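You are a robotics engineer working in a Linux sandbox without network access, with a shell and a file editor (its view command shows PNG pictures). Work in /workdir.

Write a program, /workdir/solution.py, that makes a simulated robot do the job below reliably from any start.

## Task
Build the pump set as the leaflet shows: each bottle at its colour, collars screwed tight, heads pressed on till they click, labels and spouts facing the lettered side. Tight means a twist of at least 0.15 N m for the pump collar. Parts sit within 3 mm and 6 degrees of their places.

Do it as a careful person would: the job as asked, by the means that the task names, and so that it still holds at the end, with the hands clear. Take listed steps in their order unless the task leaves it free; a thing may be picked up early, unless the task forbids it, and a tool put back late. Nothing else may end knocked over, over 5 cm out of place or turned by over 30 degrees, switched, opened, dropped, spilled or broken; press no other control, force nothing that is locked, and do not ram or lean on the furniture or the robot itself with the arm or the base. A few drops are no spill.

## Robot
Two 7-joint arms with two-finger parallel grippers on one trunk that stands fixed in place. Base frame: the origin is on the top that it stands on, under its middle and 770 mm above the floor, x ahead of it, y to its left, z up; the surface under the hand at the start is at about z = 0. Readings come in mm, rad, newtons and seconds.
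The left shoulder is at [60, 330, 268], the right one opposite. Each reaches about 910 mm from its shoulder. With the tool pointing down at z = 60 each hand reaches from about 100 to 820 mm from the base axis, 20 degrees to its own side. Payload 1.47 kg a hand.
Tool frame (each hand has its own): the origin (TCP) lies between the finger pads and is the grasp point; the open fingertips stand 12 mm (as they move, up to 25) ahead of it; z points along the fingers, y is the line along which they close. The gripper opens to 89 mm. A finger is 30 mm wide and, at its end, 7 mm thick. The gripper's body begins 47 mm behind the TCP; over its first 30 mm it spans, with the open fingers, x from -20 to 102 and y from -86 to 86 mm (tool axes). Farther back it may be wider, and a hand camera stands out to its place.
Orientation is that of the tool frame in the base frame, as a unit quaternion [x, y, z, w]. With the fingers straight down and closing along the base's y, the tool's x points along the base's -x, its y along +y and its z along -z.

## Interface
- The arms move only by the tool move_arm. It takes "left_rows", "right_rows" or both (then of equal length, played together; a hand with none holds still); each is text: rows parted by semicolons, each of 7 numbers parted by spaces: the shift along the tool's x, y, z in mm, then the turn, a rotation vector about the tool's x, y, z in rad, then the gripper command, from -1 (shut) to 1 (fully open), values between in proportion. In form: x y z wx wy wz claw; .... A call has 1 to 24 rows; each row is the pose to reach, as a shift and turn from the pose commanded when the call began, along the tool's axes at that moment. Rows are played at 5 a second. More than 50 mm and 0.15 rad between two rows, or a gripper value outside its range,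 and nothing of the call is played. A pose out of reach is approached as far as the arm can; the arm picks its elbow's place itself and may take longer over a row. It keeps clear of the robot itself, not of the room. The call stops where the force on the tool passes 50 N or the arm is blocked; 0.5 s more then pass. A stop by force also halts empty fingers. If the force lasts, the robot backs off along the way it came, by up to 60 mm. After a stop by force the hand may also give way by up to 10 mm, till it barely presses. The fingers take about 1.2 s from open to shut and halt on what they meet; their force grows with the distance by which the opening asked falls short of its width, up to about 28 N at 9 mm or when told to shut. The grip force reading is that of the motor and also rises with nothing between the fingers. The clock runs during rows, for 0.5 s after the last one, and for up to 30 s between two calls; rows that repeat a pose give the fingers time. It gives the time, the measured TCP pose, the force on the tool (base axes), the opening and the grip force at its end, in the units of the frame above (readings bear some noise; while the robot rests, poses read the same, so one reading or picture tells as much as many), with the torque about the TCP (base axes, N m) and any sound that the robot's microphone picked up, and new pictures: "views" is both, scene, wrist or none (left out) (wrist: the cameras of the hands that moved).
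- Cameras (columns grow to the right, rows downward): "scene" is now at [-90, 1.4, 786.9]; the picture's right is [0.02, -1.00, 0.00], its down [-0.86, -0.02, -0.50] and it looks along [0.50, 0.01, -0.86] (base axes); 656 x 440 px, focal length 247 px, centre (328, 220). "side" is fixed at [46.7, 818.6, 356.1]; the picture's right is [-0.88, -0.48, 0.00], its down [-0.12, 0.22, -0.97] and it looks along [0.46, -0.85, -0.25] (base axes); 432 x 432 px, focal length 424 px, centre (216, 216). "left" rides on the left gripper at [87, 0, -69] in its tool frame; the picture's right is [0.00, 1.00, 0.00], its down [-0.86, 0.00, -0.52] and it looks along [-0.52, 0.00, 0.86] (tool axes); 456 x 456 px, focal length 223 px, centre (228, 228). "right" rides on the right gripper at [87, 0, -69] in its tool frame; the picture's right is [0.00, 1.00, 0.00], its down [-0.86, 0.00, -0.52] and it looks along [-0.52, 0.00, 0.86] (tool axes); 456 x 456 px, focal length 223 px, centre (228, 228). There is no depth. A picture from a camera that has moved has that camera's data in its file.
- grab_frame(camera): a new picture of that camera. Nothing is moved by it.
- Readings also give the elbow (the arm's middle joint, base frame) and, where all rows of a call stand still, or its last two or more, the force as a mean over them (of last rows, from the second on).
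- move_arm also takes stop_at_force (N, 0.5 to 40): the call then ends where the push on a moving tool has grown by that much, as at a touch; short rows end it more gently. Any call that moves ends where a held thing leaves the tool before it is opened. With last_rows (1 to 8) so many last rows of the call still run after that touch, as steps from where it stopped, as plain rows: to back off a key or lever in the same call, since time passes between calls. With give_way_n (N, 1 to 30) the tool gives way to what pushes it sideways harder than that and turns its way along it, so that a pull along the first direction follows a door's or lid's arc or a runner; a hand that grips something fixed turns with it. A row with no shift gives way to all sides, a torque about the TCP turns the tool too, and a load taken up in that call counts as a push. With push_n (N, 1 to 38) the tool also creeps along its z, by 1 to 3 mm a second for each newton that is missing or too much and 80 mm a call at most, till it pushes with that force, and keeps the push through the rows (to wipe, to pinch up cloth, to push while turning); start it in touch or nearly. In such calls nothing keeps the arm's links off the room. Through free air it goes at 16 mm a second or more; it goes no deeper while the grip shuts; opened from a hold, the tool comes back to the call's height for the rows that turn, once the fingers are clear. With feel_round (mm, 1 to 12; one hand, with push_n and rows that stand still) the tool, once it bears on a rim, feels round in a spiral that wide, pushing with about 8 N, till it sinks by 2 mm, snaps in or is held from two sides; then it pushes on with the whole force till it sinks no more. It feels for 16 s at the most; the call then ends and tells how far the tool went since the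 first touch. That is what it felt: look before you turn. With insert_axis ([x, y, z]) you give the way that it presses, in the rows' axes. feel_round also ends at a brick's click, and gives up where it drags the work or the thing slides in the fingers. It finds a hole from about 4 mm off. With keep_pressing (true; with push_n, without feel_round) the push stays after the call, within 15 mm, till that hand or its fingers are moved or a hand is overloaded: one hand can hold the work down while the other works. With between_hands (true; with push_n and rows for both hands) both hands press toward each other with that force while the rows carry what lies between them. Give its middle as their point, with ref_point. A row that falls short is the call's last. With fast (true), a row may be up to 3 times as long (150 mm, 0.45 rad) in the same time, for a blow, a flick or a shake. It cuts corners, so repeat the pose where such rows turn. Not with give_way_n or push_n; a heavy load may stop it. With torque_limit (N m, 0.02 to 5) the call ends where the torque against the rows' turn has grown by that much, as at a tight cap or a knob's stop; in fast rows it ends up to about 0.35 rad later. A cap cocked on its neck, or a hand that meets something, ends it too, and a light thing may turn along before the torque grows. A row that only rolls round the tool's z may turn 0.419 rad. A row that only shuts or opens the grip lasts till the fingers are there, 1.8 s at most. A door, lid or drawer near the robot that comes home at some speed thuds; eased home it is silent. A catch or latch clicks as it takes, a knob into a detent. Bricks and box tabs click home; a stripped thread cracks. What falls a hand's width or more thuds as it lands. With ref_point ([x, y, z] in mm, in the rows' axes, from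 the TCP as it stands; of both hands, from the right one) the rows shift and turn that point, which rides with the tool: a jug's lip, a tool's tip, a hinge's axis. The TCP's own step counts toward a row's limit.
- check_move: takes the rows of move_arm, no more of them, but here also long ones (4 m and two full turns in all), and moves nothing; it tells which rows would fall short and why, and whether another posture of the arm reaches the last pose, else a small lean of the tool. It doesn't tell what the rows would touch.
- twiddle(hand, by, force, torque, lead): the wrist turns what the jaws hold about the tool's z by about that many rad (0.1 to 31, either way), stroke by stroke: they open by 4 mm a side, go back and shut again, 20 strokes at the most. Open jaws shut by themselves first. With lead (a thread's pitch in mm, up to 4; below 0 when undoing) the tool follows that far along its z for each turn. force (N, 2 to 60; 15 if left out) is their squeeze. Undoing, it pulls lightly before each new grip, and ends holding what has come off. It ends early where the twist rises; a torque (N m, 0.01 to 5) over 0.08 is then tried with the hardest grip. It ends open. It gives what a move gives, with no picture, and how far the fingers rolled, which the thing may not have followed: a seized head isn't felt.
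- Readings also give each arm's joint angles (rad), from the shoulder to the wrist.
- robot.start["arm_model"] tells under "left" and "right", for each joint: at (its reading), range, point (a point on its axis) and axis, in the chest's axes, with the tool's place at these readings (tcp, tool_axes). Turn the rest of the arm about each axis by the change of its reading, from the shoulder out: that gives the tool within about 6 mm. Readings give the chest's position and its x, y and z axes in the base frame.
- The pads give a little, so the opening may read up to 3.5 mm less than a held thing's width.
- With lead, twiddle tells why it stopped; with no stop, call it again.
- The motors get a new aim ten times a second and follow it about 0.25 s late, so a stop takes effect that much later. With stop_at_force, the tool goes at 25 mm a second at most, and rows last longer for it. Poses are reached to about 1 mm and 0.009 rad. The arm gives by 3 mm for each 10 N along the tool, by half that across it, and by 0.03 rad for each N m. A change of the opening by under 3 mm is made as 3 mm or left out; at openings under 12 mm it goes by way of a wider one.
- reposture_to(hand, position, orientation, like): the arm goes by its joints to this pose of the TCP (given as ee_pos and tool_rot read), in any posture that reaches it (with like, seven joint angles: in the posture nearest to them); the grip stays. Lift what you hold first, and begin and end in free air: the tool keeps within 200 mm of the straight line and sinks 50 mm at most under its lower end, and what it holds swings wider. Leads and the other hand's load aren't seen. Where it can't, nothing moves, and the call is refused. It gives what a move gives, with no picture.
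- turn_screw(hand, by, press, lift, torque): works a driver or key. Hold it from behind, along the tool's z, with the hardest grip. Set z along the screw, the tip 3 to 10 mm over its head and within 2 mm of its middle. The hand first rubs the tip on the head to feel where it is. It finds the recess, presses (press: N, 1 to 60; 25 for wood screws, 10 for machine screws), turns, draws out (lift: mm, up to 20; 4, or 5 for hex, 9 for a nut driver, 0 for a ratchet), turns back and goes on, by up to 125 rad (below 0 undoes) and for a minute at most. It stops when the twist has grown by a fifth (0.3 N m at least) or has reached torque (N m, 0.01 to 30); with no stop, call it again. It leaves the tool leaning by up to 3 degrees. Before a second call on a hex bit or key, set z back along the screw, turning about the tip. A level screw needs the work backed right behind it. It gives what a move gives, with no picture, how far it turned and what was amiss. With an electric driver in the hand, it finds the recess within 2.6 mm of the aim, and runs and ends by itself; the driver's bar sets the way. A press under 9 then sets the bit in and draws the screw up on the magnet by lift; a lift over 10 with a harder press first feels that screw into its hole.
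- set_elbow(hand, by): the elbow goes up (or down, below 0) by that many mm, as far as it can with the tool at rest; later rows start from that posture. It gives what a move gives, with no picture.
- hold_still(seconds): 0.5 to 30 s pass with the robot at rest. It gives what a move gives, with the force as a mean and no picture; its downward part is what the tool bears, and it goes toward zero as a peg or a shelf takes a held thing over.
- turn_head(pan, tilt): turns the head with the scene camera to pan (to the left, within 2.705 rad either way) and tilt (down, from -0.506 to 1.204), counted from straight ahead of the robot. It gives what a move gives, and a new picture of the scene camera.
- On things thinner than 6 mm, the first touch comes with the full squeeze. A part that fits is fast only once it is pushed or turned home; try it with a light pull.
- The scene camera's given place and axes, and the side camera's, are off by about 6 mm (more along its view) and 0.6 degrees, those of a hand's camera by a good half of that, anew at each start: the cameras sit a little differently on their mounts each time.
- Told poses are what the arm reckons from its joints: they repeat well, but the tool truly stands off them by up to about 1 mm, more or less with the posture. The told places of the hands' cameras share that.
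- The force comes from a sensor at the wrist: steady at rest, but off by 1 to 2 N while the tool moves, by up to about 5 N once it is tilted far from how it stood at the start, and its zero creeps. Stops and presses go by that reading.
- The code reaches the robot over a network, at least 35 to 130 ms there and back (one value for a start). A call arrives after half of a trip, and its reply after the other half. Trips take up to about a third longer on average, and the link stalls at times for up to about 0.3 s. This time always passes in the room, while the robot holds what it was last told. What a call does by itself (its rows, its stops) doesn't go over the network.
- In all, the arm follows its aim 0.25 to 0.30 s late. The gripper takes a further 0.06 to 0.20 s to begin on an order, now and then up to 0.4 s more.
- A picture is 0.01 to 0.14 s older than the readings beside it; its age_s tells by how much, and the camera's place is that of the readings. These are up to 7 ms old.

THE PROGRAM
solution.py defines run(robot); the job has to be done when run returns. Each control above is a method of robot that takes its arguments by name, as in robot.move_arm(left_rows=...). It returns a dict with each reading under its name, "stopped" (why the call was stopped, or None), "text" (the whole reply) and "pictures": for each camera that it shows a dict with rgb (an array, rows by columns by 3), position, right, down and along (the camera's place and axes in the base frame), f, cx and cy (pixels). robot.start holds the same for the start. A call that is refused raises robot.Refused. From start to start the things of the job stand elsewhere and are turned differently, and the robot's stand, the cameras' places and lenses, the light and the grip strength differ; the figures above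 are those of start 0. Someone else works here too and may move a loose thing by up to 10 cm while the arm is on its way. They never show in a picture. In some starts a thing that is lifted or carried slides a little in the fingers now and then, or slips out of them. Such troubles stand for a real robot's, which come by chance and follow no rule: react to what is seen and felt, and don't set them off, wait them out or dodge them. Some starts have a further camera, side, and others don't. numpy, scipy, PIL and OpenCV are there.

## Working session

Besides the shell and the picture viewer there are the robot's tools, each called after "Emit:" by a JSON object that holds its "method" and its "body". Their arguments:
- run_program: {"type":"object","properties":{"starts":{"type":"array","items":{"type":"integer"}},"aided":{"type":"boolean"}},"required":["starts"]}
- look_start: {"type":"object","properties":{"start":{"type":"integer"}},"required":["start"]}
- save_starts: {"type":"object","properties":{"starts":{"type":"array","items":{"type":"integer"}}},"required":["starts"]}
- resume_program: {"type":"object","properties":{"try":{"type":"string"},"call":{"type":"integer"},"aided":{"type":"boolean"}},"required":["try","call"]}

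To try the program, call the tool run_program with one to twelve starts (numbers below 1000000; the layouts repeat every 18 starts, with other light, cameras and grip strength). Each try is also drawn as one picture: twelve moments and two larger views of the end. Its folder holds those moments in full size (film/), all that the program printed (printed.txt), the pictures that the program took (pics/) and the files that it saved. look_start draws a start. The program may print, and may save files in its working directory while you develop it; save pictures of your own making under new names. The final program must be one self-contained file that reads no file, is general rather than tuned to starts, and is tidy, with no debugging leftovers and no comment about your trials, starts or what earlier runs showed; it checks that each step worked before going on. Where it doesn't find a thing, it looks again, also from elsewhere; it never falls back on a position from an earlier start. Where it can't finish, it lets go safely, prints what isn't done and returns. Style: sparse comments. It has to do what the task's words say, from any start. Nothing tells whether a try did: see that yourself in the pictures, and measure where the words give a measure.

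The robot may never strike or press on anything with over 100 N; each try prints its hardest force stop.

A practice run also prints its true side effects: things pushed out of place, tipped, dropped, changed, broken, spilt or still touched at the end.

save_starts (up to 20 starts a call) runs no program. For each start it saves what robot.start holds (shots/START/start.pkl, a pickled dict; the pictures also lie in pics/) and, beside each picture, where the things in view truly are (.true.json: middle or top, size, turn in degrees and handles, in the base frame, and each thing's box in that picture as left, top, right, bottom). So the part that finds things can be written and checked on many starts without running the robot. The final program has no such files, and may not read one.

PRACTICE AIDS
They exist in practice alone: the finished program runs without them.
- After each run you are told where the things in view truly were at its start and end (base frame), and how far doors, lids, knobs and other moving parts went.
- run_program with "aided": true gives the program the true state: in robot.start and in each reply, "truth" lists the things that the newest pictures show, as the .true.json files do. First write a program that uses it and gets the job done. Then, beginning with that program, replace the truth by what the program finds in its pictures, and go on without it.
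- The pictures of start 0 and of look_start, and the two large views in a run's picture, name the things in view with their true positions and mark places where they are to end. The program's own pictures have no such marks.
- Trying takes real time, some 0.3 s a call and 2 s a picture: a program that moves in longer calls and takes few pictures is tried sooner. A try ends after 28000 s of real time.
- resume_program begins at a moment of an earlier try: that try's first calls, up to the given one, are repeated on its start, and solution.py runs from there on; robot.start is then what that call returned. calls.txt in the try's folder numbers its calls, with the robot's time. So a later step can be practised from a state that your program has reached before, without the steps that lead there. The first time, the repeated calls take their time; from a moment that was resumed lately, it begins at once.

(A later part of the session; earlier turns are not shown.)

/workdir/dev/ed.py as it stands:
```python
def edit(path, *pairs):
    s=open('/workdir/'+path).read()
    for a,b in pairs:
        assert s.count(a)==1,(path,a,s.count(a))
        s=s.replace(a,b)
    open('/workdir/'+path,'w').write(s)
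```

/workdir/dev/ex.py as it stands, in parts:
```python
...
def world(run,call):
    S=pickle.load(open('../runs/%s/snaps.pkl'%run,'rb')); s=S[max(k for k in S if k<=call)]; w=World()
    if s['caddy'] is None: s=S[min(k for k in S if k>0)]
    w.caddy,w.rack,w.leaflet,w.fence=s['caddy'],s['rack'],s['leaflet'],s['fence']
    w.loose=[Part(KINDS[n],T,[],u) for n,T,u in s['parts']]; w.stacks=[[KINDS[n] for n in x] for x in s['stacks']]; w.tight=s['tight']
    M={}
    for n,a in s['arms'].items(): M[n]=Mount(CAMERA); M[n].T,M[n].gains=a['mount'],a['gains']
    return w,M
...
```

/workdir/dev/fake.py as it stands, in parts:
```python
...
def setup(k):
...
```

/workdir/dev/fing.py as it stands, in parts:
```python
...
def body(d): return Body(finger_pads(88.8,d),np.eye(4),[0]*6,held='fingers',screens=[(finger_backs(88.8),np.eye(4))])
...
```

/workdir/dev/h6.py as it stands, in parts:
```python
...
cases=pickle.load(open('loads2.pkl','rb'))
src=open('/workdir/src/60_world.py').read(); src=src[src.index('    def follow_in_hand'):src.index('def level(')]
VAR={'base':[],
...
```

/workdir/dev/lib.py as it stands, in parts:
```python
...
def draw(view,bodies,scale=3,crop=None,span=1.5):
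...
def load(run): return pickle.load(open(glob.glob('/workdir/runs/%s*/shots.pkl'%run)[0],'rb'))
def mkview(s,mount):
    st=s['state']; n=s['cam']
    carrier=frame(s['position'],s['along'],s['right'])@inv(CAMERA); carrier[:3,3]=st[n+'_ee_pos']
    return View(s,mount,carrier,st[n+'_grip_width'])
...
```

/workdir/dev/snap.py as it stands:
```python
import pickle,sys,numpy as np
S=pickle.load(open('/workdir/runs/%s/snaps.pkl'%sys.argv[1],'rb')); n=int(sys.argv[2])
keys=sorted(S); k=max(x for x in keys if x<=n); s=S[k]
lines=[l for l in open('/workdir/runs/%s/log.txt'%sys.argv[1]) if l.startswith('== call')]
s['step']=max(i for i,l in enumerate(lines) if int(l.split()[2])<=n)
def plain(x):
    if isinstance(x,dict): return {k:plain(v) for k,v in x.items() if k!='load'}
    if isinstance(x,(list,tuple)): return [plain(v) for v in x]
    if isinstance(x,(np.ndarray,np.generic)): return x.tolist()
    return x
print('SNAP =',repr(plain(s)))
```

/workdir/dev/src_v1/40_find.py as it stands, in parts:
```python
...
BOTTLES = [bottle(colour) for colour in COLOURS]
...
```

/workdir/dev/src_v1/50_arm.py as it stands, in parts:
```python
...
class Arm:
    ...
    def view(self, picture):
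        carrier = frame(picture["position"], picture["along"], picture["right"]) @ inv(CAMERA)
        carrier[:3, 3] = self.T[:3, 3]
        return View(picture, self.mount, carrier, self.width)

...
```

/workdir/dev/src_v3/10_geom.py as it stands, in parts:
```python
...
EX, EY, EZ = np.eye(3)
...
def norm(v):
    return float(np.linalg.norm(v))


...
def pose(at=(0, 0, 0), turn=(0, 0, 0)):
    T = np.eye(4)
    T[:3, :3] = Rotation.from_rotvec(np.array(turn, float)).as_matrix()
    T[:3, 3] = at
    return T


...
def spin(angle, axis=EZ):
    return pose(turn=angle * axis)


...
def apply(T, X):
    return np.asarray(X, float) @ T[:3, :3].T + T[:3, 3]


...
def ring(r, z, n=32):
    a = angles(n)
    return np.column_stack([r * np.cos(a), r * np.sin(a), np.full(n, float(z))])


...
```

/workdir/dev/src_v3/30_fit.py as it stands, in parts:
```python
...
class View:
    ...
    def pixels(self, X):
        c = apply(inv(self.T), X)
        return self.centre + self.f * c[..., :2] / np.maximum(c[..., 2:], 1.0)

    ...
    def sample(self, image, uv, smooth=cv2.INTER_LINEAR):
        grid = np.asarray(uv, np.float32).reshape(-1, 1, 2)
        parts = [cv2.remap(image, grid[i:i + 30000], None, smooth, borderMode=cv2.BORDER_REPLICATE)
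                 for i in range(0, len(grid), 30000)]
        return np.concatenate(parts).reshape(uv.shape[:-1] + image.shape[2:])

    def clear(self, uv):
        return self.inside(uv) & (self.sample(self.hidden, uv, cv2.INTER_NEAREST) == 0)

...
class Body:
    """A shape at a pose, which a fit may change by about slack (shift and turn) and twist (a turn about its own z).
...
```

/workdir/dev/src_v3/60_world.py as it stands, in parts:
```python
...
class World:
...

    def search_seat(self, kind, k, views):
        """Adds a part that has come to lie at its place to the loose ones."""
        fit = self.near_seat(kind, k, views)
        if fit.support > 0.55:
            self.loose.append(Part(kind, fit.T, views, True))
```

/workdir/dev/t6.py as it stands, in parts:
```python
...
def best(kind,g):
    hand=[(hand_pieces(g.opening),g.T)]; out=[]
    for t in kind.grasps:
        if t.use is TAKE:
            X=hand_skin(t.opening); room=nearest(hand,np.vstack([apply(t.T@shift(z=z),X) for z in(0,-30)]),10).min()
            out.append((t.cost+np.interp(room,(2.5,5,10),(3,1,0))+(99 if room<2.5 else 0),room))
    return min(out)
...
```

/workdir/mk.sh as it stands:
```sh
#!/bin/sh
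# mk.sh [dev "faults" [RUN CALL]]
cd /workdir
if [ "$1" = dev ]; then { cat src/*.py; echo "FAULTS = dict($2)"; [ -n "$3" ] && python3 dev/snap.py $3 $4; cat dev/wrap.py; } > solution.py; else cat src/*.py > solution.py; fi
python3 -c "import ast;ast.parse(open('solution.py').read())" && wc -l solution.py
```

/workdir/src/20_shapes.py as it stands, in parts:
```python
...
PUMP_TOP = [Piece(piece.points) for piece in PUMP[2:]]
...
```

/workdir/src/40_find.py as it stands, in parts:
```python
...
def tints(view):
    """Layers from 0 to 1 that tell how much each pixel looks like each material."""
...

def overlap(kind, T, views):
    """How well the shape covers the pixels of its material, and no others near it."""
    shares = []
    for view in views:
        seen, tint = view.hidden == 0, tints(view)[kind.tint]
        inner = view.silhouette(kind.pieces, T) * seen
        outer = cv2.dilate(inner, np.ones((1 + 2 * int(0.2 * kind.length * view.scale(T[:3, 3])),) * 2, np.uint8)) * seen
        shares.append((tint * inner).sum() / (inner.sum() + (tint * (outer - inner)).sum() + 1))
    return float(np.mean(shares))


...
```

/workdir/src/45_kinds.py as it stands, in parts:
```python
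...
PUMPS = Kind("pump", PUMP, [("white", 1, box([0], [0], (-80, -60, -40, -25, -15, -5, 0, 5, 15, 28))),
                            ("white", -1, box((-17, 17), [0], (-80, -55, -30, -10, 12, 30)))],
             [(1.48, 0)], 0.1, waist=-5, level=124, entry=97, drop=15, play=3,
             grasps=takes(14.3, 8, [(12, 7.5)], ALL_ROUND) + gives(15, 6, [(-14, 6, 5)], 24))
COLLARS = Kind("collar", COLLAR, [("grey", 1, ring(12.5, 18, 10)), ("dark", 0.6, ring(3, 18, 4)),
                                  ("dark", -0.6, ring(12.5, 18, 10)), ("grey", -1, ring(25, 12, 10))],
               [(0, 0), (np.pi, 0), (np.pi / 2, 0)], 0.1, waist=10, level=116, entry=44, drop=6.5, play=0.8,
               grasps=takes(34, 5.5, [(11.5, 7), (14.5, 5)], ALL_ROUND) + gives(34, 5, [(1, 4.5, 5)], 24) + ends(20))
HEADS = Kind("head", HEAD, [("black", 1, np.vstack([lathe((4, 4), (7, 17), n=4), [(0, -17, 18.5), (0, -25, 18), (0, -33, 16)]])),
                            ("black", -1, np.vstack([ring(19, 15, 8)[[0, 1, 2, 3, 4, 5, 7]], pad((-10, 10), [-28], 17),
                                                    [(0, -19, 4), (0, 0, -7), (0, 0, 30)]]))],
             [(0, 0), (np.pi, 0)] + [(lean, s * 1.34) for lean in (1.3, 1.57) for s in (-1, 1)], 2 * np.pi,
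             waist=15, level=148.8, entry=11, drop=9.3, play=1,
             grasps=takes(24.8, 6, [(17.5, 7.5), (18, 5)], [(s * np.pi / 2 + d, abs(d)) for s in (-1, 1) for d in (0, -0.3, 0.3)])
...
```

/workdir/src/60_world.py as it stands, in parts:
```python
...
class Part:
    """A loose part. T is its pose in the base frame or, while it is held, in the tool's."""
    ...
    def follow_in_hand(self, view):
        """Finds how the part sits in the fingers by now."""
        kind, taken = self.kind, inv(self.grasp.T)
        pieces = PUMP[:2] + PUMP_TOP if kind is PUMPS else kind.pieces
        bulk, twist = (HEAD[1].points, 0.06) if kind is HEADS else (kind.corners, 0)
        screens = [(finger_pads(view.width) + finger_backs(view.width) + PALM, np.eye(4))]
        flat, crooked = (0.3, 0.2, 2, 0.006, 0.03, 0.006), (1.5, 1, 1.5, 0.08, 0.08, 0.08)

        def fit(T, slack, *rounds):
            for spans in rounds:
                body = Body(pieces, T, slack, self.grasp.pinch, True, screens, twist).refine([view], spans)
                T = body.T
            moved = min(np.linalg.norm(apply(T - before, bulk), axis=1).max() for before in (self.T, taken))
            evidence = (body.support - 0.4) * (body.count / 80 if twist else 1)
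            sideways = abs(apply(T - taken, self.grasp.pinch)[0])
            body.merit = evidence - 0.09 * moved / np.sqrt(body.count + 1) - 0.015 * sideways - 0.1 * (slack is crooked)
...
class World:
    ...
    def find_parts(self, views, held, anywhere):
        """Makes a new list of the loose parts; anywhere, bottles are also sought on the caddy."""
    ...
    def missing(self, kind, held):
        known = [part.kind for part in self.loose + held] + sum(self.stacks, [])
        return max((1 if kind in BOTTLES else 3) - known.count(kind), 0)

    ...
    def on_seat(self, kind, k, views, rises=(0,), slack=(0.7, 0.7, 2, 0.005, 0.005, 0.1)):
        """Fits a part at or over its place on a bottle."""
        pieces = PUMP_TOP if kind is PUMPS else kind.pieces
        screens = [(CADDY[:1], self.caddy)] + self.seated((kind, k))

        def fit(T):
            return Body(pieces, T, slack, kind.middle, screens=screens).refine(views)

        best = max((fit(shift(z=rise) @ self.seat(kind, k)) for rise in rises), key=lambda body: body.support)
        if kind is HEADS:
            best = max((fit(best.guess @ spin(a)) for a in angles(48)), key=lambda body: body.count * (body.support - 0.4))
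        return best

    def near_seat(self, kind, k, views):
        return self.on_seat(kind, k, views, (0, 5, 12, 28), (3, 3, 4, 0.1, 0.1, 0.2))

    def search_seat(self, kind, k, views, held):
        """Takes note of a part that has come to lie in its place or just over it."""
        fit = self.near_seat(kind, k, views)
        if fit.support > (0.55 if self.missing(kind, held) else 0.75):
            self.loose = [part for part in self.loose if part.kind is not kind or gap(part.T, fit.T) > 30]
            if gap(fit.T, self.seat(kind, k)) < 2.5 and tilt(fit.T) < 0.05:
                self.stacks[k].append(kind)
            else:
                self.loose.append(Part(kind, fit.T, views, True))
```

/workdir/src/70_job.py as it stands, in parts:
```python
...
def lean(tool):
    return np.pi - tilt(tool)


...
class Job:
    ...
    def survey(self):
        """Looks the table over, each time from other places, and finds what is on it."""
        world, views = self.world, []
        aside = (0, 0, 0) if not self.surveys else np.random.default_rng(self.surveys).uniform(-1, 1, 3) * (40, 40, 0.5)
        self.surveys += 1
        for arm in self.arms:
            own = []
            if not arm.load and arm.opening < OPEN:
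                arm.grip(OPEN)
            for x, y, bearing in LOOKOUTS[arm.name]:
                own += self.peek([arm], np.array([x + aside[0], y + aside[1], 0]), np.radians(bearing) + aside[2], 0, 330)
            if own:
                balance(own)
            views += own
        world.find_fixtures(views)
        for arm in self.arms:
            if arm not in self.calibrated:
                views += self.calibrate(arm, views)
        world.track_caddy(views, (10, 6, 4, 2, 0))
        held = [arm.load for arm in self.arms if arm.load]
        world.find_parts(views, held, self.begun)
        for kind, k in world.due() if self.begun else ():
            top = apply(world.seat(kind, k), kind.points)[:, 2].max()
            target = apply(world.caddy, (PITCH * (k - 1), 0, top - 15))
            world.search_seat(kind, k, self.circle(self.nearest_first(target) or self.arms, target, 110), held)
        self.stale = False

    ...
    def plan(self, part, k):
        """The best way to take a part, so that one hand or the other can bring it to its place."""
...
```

View /tmp/ex.png

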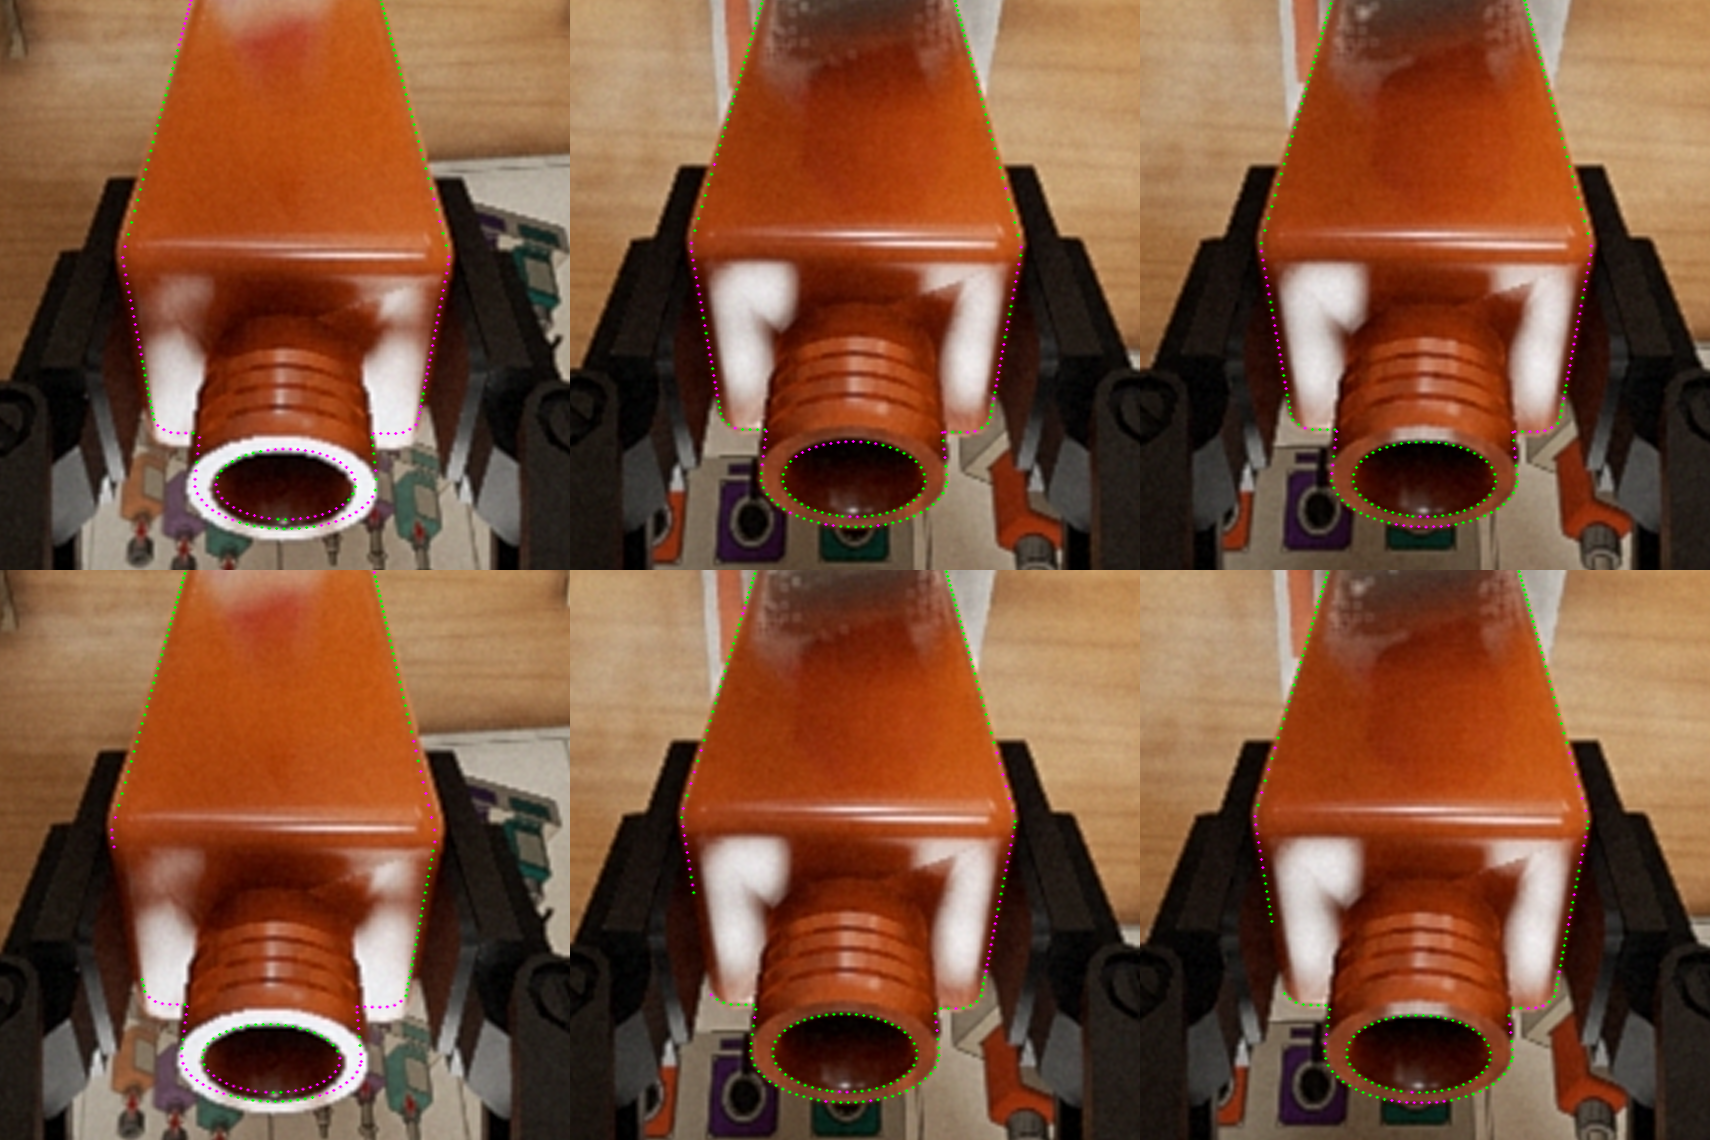

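```bash
cd /workdir/dev; export OMP_NUM_THREADS=1 OPENBLAS_NUM_THREADS=1; cat > w1.py <<'E'
from ex import *
res={0:[],1:[]}; crops={0:[],1:[]}
for run in sorted(glob.glob('../runs/03[2-4]_*')):
    run=run.split('/')[-1]; S=pickle.load(open('../runs/%s/shots.pkl'%run,'rb'))
    for i,s in enumerate(S):
        if not (s['tag'].startswith(('peek<circle<survey','insert','peek<check_labels','peek<circle<check'))): continue
        w,M=world(run,s['call']); v=None
        for k in range(3):
            seat=w.seat(PUMPS,k)
            def there(name,z,r=4): return any(name in t['name'] and norm(np.array(t['centre'])-apply(w.caddy,(74*(k-1),0,z)))<r for t in s['truth'])
            if not there('pump bottle',68) or there('collar',123,7): continue
            v=v or mkview(s,M[s['cam']])
            if norm(v.carrier[:2,3]-seat[:2,3])>40 and not 'labels' in s['tag']: continue
            X=apply(seat,np.vstack([ring(3,1,4),ring(6.5,1,8)])); uv=v.pixels(X); ok=v.clear(uv)
            if ok.mean()<.5: continue
            p=int(there('dip tube',93)); res[p].append([v.sample(tints(v)[n],uv)[ok].mean() for n in('white','grey','dark')])
            crops[p].append(draw(v,[Body(PUMP_TOP,seat,[0]*6)],2,60))
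for p in res:
    a=np.array(res[p]); print(p,len(a)); print(np.percentile(a,(0,2,10,50,90,98,100),axis=0).round(2).T)
cv2.imwrite('/tmp/ex.png',np.vstack([np.hstack(crops[p][j::max(len(crops[p])//12,1)][:10]) for p in (0,1) for j in (0,1)])[...,::-1])
E
python3 w1.py
```

```text
0 87
[[0.   0.   0.   0.   0.   0.   0.01]
 [0.   0.   0.   0.   0.13 0.27 0.31]
 [0.41 0.63 0.86 1.   1.   1.   1.  ]]
1 124
[[0.8  0.86 0.92 1.   1.   1.   1.  ]
 [0.83 0.88 0.95 1.   1.   1.   1.  ]
 [0.   0.   0.   0.   0.   0.   0.  ]]
```

```bash
cd /workdir/dev; export OMP_NUM_THREADS=1 OPENBLAS_NUM_THREADS=1; python3 - <<'E'
from ed import edit
edit('src/40_find.py',
('''def overlap(kind, T, views):''','''def looks(views, tint, X):
    """How much the points look like a material; a half where none of them shows."""
    seen = [view.sample(tints(view)[tint], view.pixels(X))[view.clear(view.pixels(X))] for view in views]
    return np.concatenate(seen + [[0.5]]).mean()


def overlap(kind, T, views):'''))
edit('src/60_world.py',
('''        flat, crooked = (0.3, 0.2, 2, 0.006, 0.03, 0.006), (1.5, 1, 1.5, 0.08, 0.08, 0.08)
''','''        wobble = 0.006 if kind in BOTTLES else 0.08
        flat, crooked = (0.3, 0.2, 2, 0.006, 0.03, 0.006), (1.5, 1, 1.5, wobble, 0.08, wobble)
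'''),
('''key=lambda body: body.count * (body.support - 0.4))
        return best
''','''key=lambda body: body.count * (body.support - 0.4))
        if kind is PUMPS and looks(views, "white", apply(best.T, ring(5, 1, 8))) < 0.4:
            best.support = 0.0  # a bare neck has much the same outline
        return best
'''),
('def search_seat(self, kind, k, views, held):','def search_seat(self, kind, k, views):'),
('if fit.support > (0.55 if self.missing(kind, held) else 0.75):','if fit.support > 0.55:'))
edit('src/70_job.py',
('''        held = [arm.load for arm in self.arms if arm.load]
        world.find_parts(views, held, self.begun)
''','''        world.find_parts(views, [arm.load for arm in self.arms if arm.load], self.begun)
'''),
('self.arms, target, 110), held)','self.arms, target, 110))'))
E
(python3 reg.py 0 023,024,032,034 > /tmp/r0.txt 2>&1 &  python3 reg.py 1 023,024,032,034 > /tmp/r1.txt 2>&1; wait); cat /tmp/r0.txt /tmp/r1.txt
```

```text
023_start43 12 unsure 5 21s []
023_start47 12 unsure 3 22s ['head! e4 dt0']
023_start52 12 unsure 2 21s []
024_start57 12 unsure 4 21s []
024_start64 12 unsure 2 19s []
024_start68 12 unsure 5 21s []
032_start60 12 unsure 2 19s []
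032_start78 12 unsure 2 21s []
032_start85 12 unsure 5 26s []
034_start103 12 unsure 1 26s []
034_start91 12 unsure 1 21s []
034_start94 12 unsure 1 22s []
023_start44 12 unsure 2 22s []
023_start48 12 unsure 1 21s []
023_start53 12 unsure 4 21s []
024_start60 12 unsure 2 21s []
024_start67 12 unsure 1 18s []
024_start69 12 unsure 3 21s []
032_start75 12 unsure 3 20s []
032_start82 12 unsure 3 20s []
032_start87 12 unsure 2 20s []
034_start90 12 unsure 4 22s []
034_start92 12 unsure 4 21s []
034_start95 12 unsure 1 22s []
```

```bash
cd /workdir/dev; export OMP_NUM_THREADS=1 OPENBLAS_NUM_THREADS=1; cat > p2.py <<'E'
from ex import *
r,j=setup(2); w0,M=world('034_start92',420); w=j.world
w.caddy,w.rack,w.leaflet,w.fence,w.stacks=w0.caddy,w0.rack,w0.leaflet,w0.fence,w0.stacks
others=[p for p in w0.loose if p.kind is HEADS]
for yaw in (142,-38,90,0,45):
  for y in (-79,-83):
    T=pose((388,y,17),np.radians(yaw)*EZ)@spin(np.pi/2,EX)@pose(-COLLARS.middle); p=Part(COLLARS,T,[],True); w.loose=others+[p]; t=time.time()
    way,g=j.plan(p,2); print(yaw,y,way and (way.arm.name,round(way.cost,1),g.use,round(lean(T@g.T),2),g.width),'%.0fs'%(time.time()-t))
E
python3 p2.py
```

```text
142 -79 ('right', np.float64(15.8), 'to get it out of a tight spot', 0.4, 35) 2s
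142 -83 ('right', np.float64(15.8), 'to get it out of a tight spot', 0.4, 35) 1s
-38 -79 ('left', np.float64(5.7), 'to pass it to the other hand', 0.52, 34) 0s
-38 -83 ('right', np.float64(15.8), 'to get it out of a tight spot', 0.4, 35) 1s
90 -79 ('left', np.float64(10.8), 'to get it out of a tight spot', 0.79, 20) 0s
90 -83 ('right', np.float64(15.5), 'to get it out of a tight spot', 0.25, 20) 1s
0 -79 ('right', np.float64(4.5), 'to pass it to the other hand', 0.26, 34) 0s
0 -83 ('right', np.float64(4.5), 'to pass it to the other hand', 0.26, 34) 0s
45 -79 ('right', np.float64(4.7), 'to pass it to the other hand', 0.26, 34) 0s
45 -83 ('right', np.float64(15.8), 'to get it out of a tight spot', 0.4, 38) 1s
```

```bash
cd /workdir; ./mk.sh dev "drop=2, label=1, spout=1, caddy=1"
```

```text
2001 solution.py
```

Emit:
{"method": "run_program", "body": {"starts": [92,98,99,101,102,104], "aided": true}}

```text
start 92: the program ran to its end; ended at 1119 s after 676 calls; force stops 0; side effects: none; picture: runs/035_start92/film.png
truly, at the start (base frame, mm): pump caddy middle [275.0, 108.0, 20.0], turned -131.0 degrees; teal pump bottle middle [305.0, 380.0, 64.0], turned -90.0 degrees; dip tube pump middle [405.0, -138.0, 81.0], turned -90.0 degrees; purple pump bottle middle [433.0, 383.0, 64.0], turned -89.0 degrees; dip tube pump middle [405.0, -200.0, 81.0], turned -90.0 degrees; orange pump bottle middle [183.0, 388.0, 64.0], turned -94.0 degrees; dip tube pump middle [405.0, -262.0, 81.0], turned -90.0 degrees; pump collar middle [290.0, -88.0, 16.0], turned 45.0 degrees; pump head middle [134.0, -119.0, 11.0], turned -19.0 degrees; pump collar middle [296.0, -244.0, 18.0], turned -123.0 degrees; pump head middle [231.0, -200.0, 19.0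], turned -90.0 degrees; pump collar middle [287.0, -313.0, 16.0], turned -144.0 degrees; pump head middle [197.0, -259.0, 19.0], turned 150.0 degrees; pump parts rack middle [315.0, -200.0, 56.0], turned -90.0 degrees; leaflet middle [590.0, 69.0, 133.0], turned -80.0 degrees; bottle board middle [305.0, 380.0, 4.0], turned -90.0 degrees
truly, at the end (base frame, mm): pump caddy middle [275.0, 108.0, 20.0], turned -131.0 degrees; teal pump bottle middle [323.0, 164.0, 68.0], turned -133.0 degrees; dip tube pump middle [323.0, 164.0, 93.0], turned -41.0 degrees; purple pump bottle middle [276.0, 108.0, 68.0], turned -130.0 degrees; dip tube pump middle [276.0, 108.0, 93.0], turned -14.0 degrees; orange pump bottle middle [228.0, 52.0, 68.0], turned -131.0 degrees; dip tube pump middle [227.0, 52.0, 93.0], turned -70.0 degrees; pump collar middle [276.0, 108.0, 120.0], turned 81.0 degrees; pump head middle [217.0, 61.0, 160.0], turned -131.0 degrees; pump collar middle [323.0, 164.0, 120.0], turned -93.0 degrees; pump head middle [313.0, 173.0, 161.0], turned -131.0 degrees; pump collar middle [228.0, 52.0, 120.0], turned -81.0 degrees; pump head middle [266.0, 117.0, 160.0], turned -130.0 degrees; sand satin eyeshadow palette lid middle [215.0, -634.0, 205.0], turned to -0.0 degrees (shut 0.0, open 115.0); sand satin eyeshadow palette middle [215.0, -634.0, 197.0], turned -90.0 degrees; striped box lid middle [255.0, -715.0, 377.0], turned -115.0 degrees
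truly, parts that move: sand satin eyeshadow palette lid turns from 0 (shut) to 115 (open) degrees: -0 at the start, -0 to -0 on the way, -0 at the end
** drop teal bottle [325. 163. 290.]
[152] the teal bottle slipped from the fingers
** drop collar [ 296. -244.  228.]
[449] the collar slipped from the fingers
** askew [np.float64(0.5)]
[931] the head has moved
The pump set is built.

start 98: the program ran to its end; ended at 956 s after 592 calls; force stops 0; side effects: none; picture: runs/035_start98/film.png
truly, at the start (base frame, mm): pump caddy middle [351.0, 2.0, 20.0], turned -179.0 degrees; teal pump bottle middle [367.0, 290.0, 64.0], turned -82.0 degrees; dip tube pump middle [465.0, -160.0, 81.0], turned -101.0 degrees; purple pump bottle middle [516.0, 370.0, 62.0], turned 49.0 degrees; dip tube pump middle [453.0, -221.0, 81.0], turned -101.0 degrees; orange pump bottle middle [239.0, 334.0, 64.0], turned -120.0 degrees; dip tube pump middle [440.0, -281.0, 81.0], turned -101.0 degrees; pump collar middle [412.0, -116.0, 18.0], turned 164.0 degrees; pump head middle [260.0, -113.0, 19.0], turned -110.0 degrees; pump collar middle [369.0, -204.0, 18.0], turned -101.0 degrees; pump head middle [283.0, -186.0, 19.0], turned -101.0 degrees; pump collar middle [387.0, -268.0, 18.0], turned 12.0 degrees; pump head middle [223.0, -238.0, 19.0], turned -59.0 degrees; pump parts rack middle [365.0, -203.0, 56.0], turned -101.0 degrees; leaflet middle [674.0, 182.0, 133.0], turned -86.0 degrees; bottle board middle [367.0, 332.0, 4.0], turned -87.0 degrees
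truly, at the end (base frame, mm): pump caddy middle [351.0, 2.0, 20.0], turned -179.0 degrees; teal pump bottle middle [426.0, 4.0, 68.0], turned -180.0 degrees; dip tube pump middle [426.0, 4.0, 93.0], turned -60.0 degrees; purple pump bottle middle [352.0, 2.0, 68.0], turned -179.0 degrees; dip tube pump middle [352.0, 1.0, 93.0], turned -104.0 degrees; orange pump bottle middle [277.0, 1.0, 68.0], turned -179.0 degrees; dip tube pump middle [277.0, 1.0, 93.0], turned -29.0 degrees; pump collar middle [277.0, 1.0, 120.0], turned 92.0 degrees; pump head middle [351.0, 15.0, 160.0], turned -179.0 degrees; pump collar middle [426.0, 4.0, 120.0], turned -179.0 degrees; pump head middle [425.0, 17.0, 161.0], turned -179.0 degrees; pump collar middle [352.0, 2.0, 120.0], turned -88.0 degrees; pump head middle [277.0, 15.0, 161.0], turned -179.0 degrees; sand satin eyeshadow palette lid middle [265.0, -634.0, 205.0], turned to -0.0 degrees (shut 0.0, open 115.0); hair roller middle [250.0, -554.0, 133.0], turned 180.0 degrees; hair roller middle [300.0, -554.0, 133.0], turned 180.0 degrees
truly, parts that move: sand satin eyeshadow palette lid turns from 0 (shut) to 115 (open) degrees: -0 at the start, -0 to -0 on the way, -0 at the end
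** label
** drop orange bottle [240. 334. 118.]
[230] the left hand doesn't get where it should
[302] the left hand doesn't get where it should
[378] the left hand doesn't get where it should
[451] the orange bottle can't be brought to its place as it is held
** drop orange bottle [305. 152. 110.]
** askew [np.float64(0.15)]
The pump set is built.

start 99: the program ran to its end; ended at 1316 s after 822 calls; force stops 0; side effects: none; picture: runs/035_start99/film.png
truly, at the start (base frame, mm): pump caddy middle [329.0, -22.0, 20.0], turned -140.0 degrees; teal pump bottle middle [362.0, 249.0, 64.0], turned 41.0 degrees; dip tube pump middle [457.0, -241.0, 81.0], turned -89.0 degrees; purple pump bottle middle [490.0, 273.0, 64.0], turned -122.0 degrees; dip tube pump middle [457.0, -303.0, 81.0], turned -89.0 degrees; orange pump bottle middle [173.0, 156.0, 24.0], turned 20.0 degrees; dip tube pump middle [458.0, -365.0, 81.0], turned -89.0 degrees; pump collar middle [381.0, -229.0, 18.0], turned 88.0 degrees; pump head middle [283.0, -243.0, 19.0], turned -89.0 degrees; pump collar middle [385.0, -342.0, 18.0], turned 84.0 degrees; pump head middle [270.0, -148.0, 11.0], turned -137.0 degrees; pump collar middle [405.0, -396.0, 18.0], turned -171.0 degrees; pump head middle [263.0, -452.0, 9.0], turned -5.0 degrees; leaflet middle [684.0, 18.0, 133.0], turned -101.0 degrees; pump parts rack middle [367.0, -304.0, 56.0], turned -89.0 degrees; hair roller middle [350.0, -654.0, 133.0], turned -180.0 degrees
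truly, at the end (base frame, mm): pump caddy middle [328.0, -22.0, 20.0], turned -140.0 degrees; teal pump bottle middle [385.0, 26.0, 68.0], turned -143.0 degrees; dip tube pump middle [385.0, 26.0, 93.0], turned -24.0 degrees; purple pump bottle middle [329.0, -22.0, 68.0], turned -139.0 degrees; dip tube pump middle [329.0, -22.0, 93.0], turned -10.0 degrees; orange pump bottle middle [272.0, -69.0, 68.0], turned -138.0 degrees; dip tube pump middle [271.0, -69.0, 93.0], turned -78.0 degrees; pump collar middle [385.0, 26.0, 120.0], turned 28.0 degrees; pump head middle [376.0, 36.0, 161.0], turned -140.0 degrees; pump collar middle [329.0, -22.0, 120.0], turned 172.0 degrees; pump head middle [262.0, -58.0, 161.0], turned -140.0 degrees; pump collar middle [272.0, -69.0, 120.0], turned -45.0 degrees; pump head middle [320.0, -11.0, 160.0], turned -141.0 degrees; hair roller middle [250.0, -654.0, 133.0], turned -180.0 degrees; hair roller middle [300.0, -654.0, 133.0], turned -180.0 degrees; sand satin eyeshadow palette middle [265.0, -734.0, 197.0], turned -90.0 degrees
truly, parts that move: sand satin eyeshadow palette lid turns from 0 (shut) to 115 (open) degrees: -0 at the start, -0 to -0 on the way, -0 at the end
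** caddy
[127] the caddy has moved
[148] the teal bottle slipped from the fingers
[188] no teal bottle is in sight
** label
[373] the orange bottle has moved
** drop orange bottle [330.  10. 324.]
[489] the orange bottle wasn't taken over
[494] the orange bottle slipped from the fingers
[631] the teal bottle's label faces another way
** drop pump [329. -23. 259.]
[740] the pump slipped from the fingers
** askew [np.float64(1.0)]
The pump set is built.

start 101: the program ran to its end; ended at 2382 s after 1495 calls; force stops 0; side effects: none; picture: runs/035_start101/film.png
truly, at the start (base frame, mm): pump caddy middle [312.0, 114.0, 20.0], turned 178.0 degrees; teal pump bottle middle [385.0, 341.0, 64.0], turned 167.0 degrees; dip tube pump middle [475.0, -146.0, 81.0], turned -90.0 degrees; purple pump bottle middle [487.0, 293.0, 64.0], turned 35.0 degrees; dip tube pump middle [475.0, -208.0, 81.0], turned -90.0 degrees; orange pump bottle middle [273.0, 276.0, 64.0], turned -27.0 degrees; dip tube pump middle [476.0, -270.0, 81.0], turned -90.0 degrees; pump collar middle [403.0, -110.0, 18.0], turned -122.0 degrees; pump head middle [236.0, -115.0, 8.0], turned -124.0 degrees; pump collar middle [429.0, -215.0, 18.0], turned 119.0 degrees; pump head middle [275.0, -180.0, 19.0], turned 76.0 degrees; pump collar middle [340.0, -267.0, 18.0], turned 3.0 degrees; pump head middle [273.0, -314.0, 19.0], turned 81.0 degrees; pump parts rack middle [385.0, -208.0, 56.0], turned -90.0 degrees; leaflet middle [669.0, 166.0, 133.0], turned -80.0 degrees; hair roller middle [350.0, -554.0, 133.0], turned 180.0 degrees
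truly, at the end (base frame, mm): pump caddy middle [312.0, 114.0, 20.0], turned 178.0 degrees; teal pump bottle middle [387.0, 112.0, 68.0], turned 178.0 degrees; dip tube pump middle [387.0, 112.0, 93.0], turned -32.0 degrees; purple pump bottle middle [313.0, 114.0, 68.0], turned 178.0 degrees; dip tube pump middle [312.0, 114.0, 93.0], turned -32.0 degrees; orange pump bottle middle [238.0, 117.0, 68.0], turned -180.0 degrees; dip tube pump middle [239.0, 118.0, 93.0], turned -29.0 degrees; pump collar middle [313.0, 114.0, 120.0], turned 154.0 degrees; pump head middle [332.0, 258.0, 10.0], turned 94.0 degrees; pump collar middle [238.0, 117.0, 120.0], turned 115.0 degrees; pump head middle [313.0, 128.0, 160.0], turned 178.0 degrees; pump collar middle [387.0, 112.0, 120.0], turned -101.0 degrees; pump head middle [387.0, 126.0, 160.0], turned 178.0 degrees; sand satin eyeshadow palette lid middle [265.0, -634.0, 205.0], turned to -0.0 degrees (shut 0.0, open 115.0); sand satin eyeshadow palette middle [265.0, -634.0, 197.0], turned -90.0 degrees; hair roller middle [250.0, -554.0, 133.0], turned 180.0 degrees
truly, parts that move: sand satin eyeshadow palette lid turns from 0 (shut) to 115 (open) degrees: -0 at the start, -0 to -0 on the way, -0 at the end; white drawer unit top drawer slides from 0 (shut) to 250 (open) mm: -0 at the start, -0 to -0 on the way, -0 at the end
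** label
** drop orange bottle [271. 276. 290.]
[190] the orange bottle slipped from the fingers
** drop orange bottle [330.   7. 328.]
[309] the orange bottle wasn't taken over
[313] the orange bottle slipped from the fingers
[413] the orange bottle wasn't taken
[564] the teal bottle's label faces another way
[873] the collar lies awkwardly
** caddy
[907] the caddy has moved
[964] the right arm can't go its way
[969] the right arm can't go its way
[1173] the head lies awkwardly
[1209] the head wasn't taken
[1302] the head wasn't taken
[1395] the head wasn't taken
[1487] the head wasn't taken
[1577] the head wasn't taken
[1687] the head wasn't taken
[1780] the head wasn't taken
[1873] the head wasn't taken
[1969] the head wasn't taken
[2064] the head wasn't taken
[2170] the head wasn't taken
[2276] the head wasn't taken
[2373] the head wasn't taken
Gave up: the head wasn't taken.
Not done: the head of the orange bottle; the check of the teal bottle's spout; the check of the purple bottle's spout; the check of the orange bottle's spout.

start 102: the program ran to its end; ended at 966 s after 593 calls; force stops 0; side effects: none; picture: runs/035_start102/film.png
truly, at the start (base frame, mm): pump caddy middle [342.0, 122.0, 20.0], turned -74.0 degrees; teal pump bottle middle [322.0, 362.0, 64.0], turned 58.0 degrees; dip tube pump middle [440.0, -147.0, 81.0], turned -93.0 degrees; purple pump bottle middle [414.0, 369.0, 64.0], turned -70.0 degrees; dip tube pump middle [436.0, -209.0, 81.0], turned -93.0 degrees; orange pump bottle middle [221.0, 298.0, 64.0], turned -107.0 degrees; dip tube pump middle [433.0, -271.0, 81.0], turned -93.0 degrees; pump collar middle [367.0, -111.0, 18.0], turned 126.0 degrees; pump head middle [308.0, -99.0, 19.0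], turned -166.0 degrees; pump collar middle [335.0, -196.0, 18.0], turned -160.0 degrees; pump head middle [247.0, -238.0, 19.0], turned 48.0 degrees; pump collar middle [348.0, -266.0, 18.0], turned -93.0 degrees; pump head middle [254.0, -337.0, 8.0], turned 7.0 degrees; pump parts rack middle [347.0, -204.0, 56.0], turned -93.0 degrees; bottle board middle [343.0, 335.0, 4.0], turned -84.0 degrees; leaflet middle [693.0, 101.0, 133.0], turned -93.0 degrees
truly, at the end (base frame, mm): pump caddy middle [342.0, 122.0, 20.0], turned -74.0 degrees; teal pump bottle middle [322.0, 194.0, 68.0], turned -75.0 degrees; dip tube pump middle [322.0, 193.0, 93.0], turned -136.0 degrees; purple pump bottle middle [343.0, 123.0, 68.0], turned -74.0 degrees; dip tube pump middle [342.0, 123.0, 93.0], turned -44.0 degrees; orange pump bottle middle [363.0, 50.0, 68.0], turned -74.0 degrees; dip tube pump middle [363.0, 50.0, 93.0], turned -14.0 degrees; pump collar middle [322.0, 194.0, 120.0], turned 155.0 degrees; pump head middle [329.0, 119.0, 160.0], turned -74.0 degrees; pump collar middle [343.0, 123.0, 120.0], turned -155.0 degrees; pump head middle [309.0, 189.0, 160.0], turned -74.0 degrees; pump collar middle [363.0, 50.0, 120.0], turned 119.0 degrees; pump head middle [350.0, 47.0, 160.0], turned -74.0 degrees; sand satin eyeshadow palette lid middle [265.0, -634.0, 205.0], turned to -0.0 degrees (shut 0.0, open 115.0); sand satin eyeshadow palette middle [265.0, -634.0, 197.0], turned -90.0 degrees; hair roller middle [250.0, -554.0, 133.0], turned 180.0 degrees
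truly, parts that move: sand satin eyeshadow palette lid turns from 0 (shut) to 115 (open) degrees: -0 at the start, -0 to -0 on the way, -0 at the end
** caddy
[476] the caddy has moved
** askew [np.float64(0.15)]
** drop head [343. 123. 235.]
[671] the head slipped from the fingers
[860] the head lies awkwardly
The pump set is built.

start 104: the program ran to its end; ended at 919 s after 565 calls; force stops 0; side effects: none; picture: runs/035_start104/film.png
truly, at the start (base frame, mm): pump caddy middle [323.0, 21.0, 20.0], turned -143.0 degrees; teal pump bottle middle [367.0, 185.0, 64.0], turned 130.0 degrees; dip tube pump middle [460.0, -261.0, 81.0], turned -108.0 degrees; purple pump bottle middle [459.0, 201.0, 64.0], turned 108.0 degrees; dip tube pump middle [441.0, -320.0, 81.0], turned -108.0 degrees; orange pump bottle middle [280.0, 329.0, 24.0], turned -28.0 degrees; dip tube pump middle [422.0, -379.0, 81.0], turned -108.0 degrees; pump collar middle [351.0, -196.0, 18.0], turned 70.0 degrees; pump head middle [280.0, -195.0, 19.0], turned -10.0 degrees; pump collar middle [360.0, -294.0, 18.0], turned -108.0 degrees; pump head middle [212.0, -251.0, 10.0], turned -116.0 degrees; pump collar middle [335.0, -368.0, 18.0], turned -111.0 degrees; pump head middle [249.0, -347.0, 19.0], turned -13.0 degrees; hair roller middle [350.0, -654.0, 133.0], turned 180.0 degrees; leaflet middle [698.0, 53.0, 133.0], turned -87.0 degrees; hair roller middle [300.0, -654.0, 133.0], turned 180.0 degrees
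truly, at the end (base frame, mm): pump caddy middle [323.0, 21.0, 20.0], turned -143.0 degrees; teal pump bottle middle [383.0, 65.0, 68.0], turned -143.0 degrees; dip tube pump middle [383.0, 66.0, 93.0], turned -23.0 degrees; purple pump bottle middle [323.0, 22.0, 68.0], turned -143.0 degrees; dip tube pump middle [323.0, 22.0, 93.0], turned -23.0 degrees; orange pump bottle middle [264.0, -24.0, 68.0], turned -142.0 degrees; dip tube pump middle [263.0, -23.0, 93.0], turned -22.0 degrees; pump collar middle [323.0, 22.0, 120.0], turned 59.0 degrees; pump head middle [255.0, -12.0, 161.0], turned -144.0 degrees; pump collar middle [264.0, -24.0, 120.0], turned -131.0 degrees; pump head middle [315.0, 33.0, 161.0], turned -143.0 degrees; pump collar middle [383.0, 65.0, 120.0], turned -119.0 degrees; pump head middle [375.0, 77.0, 160.0], turned -143.0 degrees; hair roller middle [250.0, -654.0, 133.0], turned 180.0 degrees; hair roller middle [300.0, -654.0, 133.0], turned 180.0 degrees; sand satin eyeshadow palette lid middle [265.0, -734.0, 205.0], turned to -0.0 degrees (shut 0.0, open 115.0)
truly, parts that move: sand satin eyeshadow palette lid turns from 0 (shut) to 115 (open) degrees: -0 at the start, -0 to -0 on the way, -0 at the end
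** drop teal bottle [382.  65. 290.]
[143] the teal bottle slipped from the fingers
** caddy
** drop teal bottle [382.  64. 289.]
[224] the teal bottle slipped from the fingers
The pump set is built.
```

```bash
cd /workdir; awk '/^  #/{n=$1} /^!!|^\*\*/{print n,$0}' runs/035_start101/log.txt | cut -c1-130 | head -20; grep -n "head" runs/035_start101/log.txt | grep "examined\|plan\|track" | cut -c1-200 | sed -n '9,36p'
```

```text
#58 ** injected label
#111 ** injected drop of orange bottle [271. 276. 290.]
#114 !! Surprise ('the orange bottle slipped from the fingers',) swing<swing<swing<travel<go<insert<install
#179 ** injected drop of orange bottle [330.   7. 328.]
#190 !! Setback ("the orange bottle wasn't taken over",) hand_over<install
#192 !! Surprise ('the orange bottle slipped from the fingers',) swing<travel<go<hand_over<install
#259 !! Surprise ("the orange bottle wasn't taken",) take<pick<fetch<install
#360 !! Setback ("the teal bottle's label faces another way",) check_labels
#546 !! Setback ('the collar lies awkwardly',) install
#569 ** injected caddy
#572 !! Surprise ('the caddy has moved',) track_caddy<aim<insert<install
#605 !! Setback ("the right arm can't go its way",) travel<go<peek<circle<survey
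#608 !! Setback ("the right arm can't go its way",) travel<go<peek<circle<survey
#737 !! Setback ('the head lies awkwardly',) install
#760 !! Surprise ("the head wasn't taken",) take<pick<fetch<install
#821 !! Surprise ("the head wasn't taken",) take<pick<fetch<install
#881 !! Surprise ("the head wasn't taken",) take<pick<fetch<install
#941 !! Surprise ("the head wasn't taken",) take<pick<fetch<install
#1001 !! Surprise ("the head wasn't taken",) take<pick<fetch<install
#1061 !! Surprise ("the head wasn't taken",) take<pick<fetch<install
1095: examined head [ 250.7 -125.7    9.4] yaw -120.7 tilt 76.0
1096: plan head ('right', np.float64(12.6), 'to get it out of a tight spot', 'lean 14', array([ 0.71, -0.47, -0.01,  2.45,  0.13,  1.37, -1.16]))
1101: track head [ 236.1 -115.7    9. ] err [ 0.1 -0.7  1. ] yaw -120.4/-124.0 tilt 76.1/75.0
1105: track head [ 236.  -115.2    9. ] err [ 0.  -0.2  1. ] yaw -120.9/-124.0 tilt 76.1/75.0
1131: examined head [315.2 257.6   4. ] yaw 86.7 tilt 27.3
1132: plan head ('left', np.float64(0.8), 'to put it in its place', 'lean 27', array([-0.05, -0.31, -0.  ,  2.33,  0.27,  1.52, -0.24]))
1137: track head [332.8 258.5   9.6] err [ 0.8  0.5 -0.4] yaw 87.0/92.0 tilt 27.4/38.0
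1141: track head [331.8 258.4   9.6] err [-0.2  0.4 -0.4] yaw 86.1/92.0 tilt 27.4/38.0
1204: examined head [314.8 255.1   6.7] yaw 91.0 tilt 37.7
1205: plan head ('left', np.float64(2.0), 'to put it in its place', 'lean 31', array([-0.24, -0.47, -0.02,  2.5 ,  0.46,  1.43,  2.72]))
1210: track head [332.4 259.1  10.9] err [0.4 1.1 0.9] yaw 91.4/92.0 tilt 37.7/38.0
1214: track head [331.8 259.   10.6] err [-0.2  1.   0.6] yaw 90.8/92.0 tilt 38.0/38.0
1276: examined head [315.  254.9   6.7] yaw 91.6 tilt 39.0
1277: plan head ('left', np.float64(2.8), 'to put it in its place', 'lean 31', array([-0.29, -0.74, -0.02,  2.71,  0.54,  1.31, -0.44]))
1282: track head [332.  258.   10.5] err [-0.  -0.   0.5] yaw 91.9/92.0 tilt 39.0/38.0
1286: track head [331.9 258.   10.3] err [-0.1  0.   0.3] yaw 92.0/92.0 tilt 39.2/38.0
1348: examined head [314.8 254.8   6.7] yaw 92.0 tilt 38.7
1349: plan head ('left', np.float64(3.7), 'to put it in its place', 'lean 39', array([-0.19, -0.21, -0.02,  2.28,  0.39,  1.63, -0.09]))
1354: track head [333.  258.1  10.6] err [1.  0.1 0.6] yaw 92.6/92.0 tilt 38.8/38.0
1358: track head [333.6 258.5  10.5] err [1.6 0.5 0.5] yaw 92.5/92.0 tilt 38.9/38.0
1419: examined head [314.9 254.8   6.6] yaw 92.3 tilt 39.1
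1420: plan head ('left', np.float64(4.1), 'to put it in its place', 'lean 33', array([-0.26, -0.45, -0.02,  2.5 ,  0.47,  1.45,  2.71]))
1426: track head [332.5 258.9  10.5] err [0.5 0.9 0.5] yaw 92.3/92.0 tilt 39.1/38.0
1430: track head [332.3 259.3  10.3] err [0.3 1.3 0.3] yaw 92.0/92.0 tilt 39.1/38.0
1492: examined head [314.9 254.9   6.7] yaw 92.3 tilt 39.0
1493: plan head ('left', np.float64(4.9), 'to put it in its place', 'lean 31', array([-0.3 , -0.75, -0.02,  2.72,  0.55,  1.3 , -0.44]))
1498: track head [332.4 258.2  10.5] err [0.4 0.2 0.5] yaw 92.4/92.0 tilt 38.9/38.0
1502: track head [332.1 258.2  10.3] err [0.1 0.2 0.3] yaw 92.4/92.0 tilt 39.1/38.0
```

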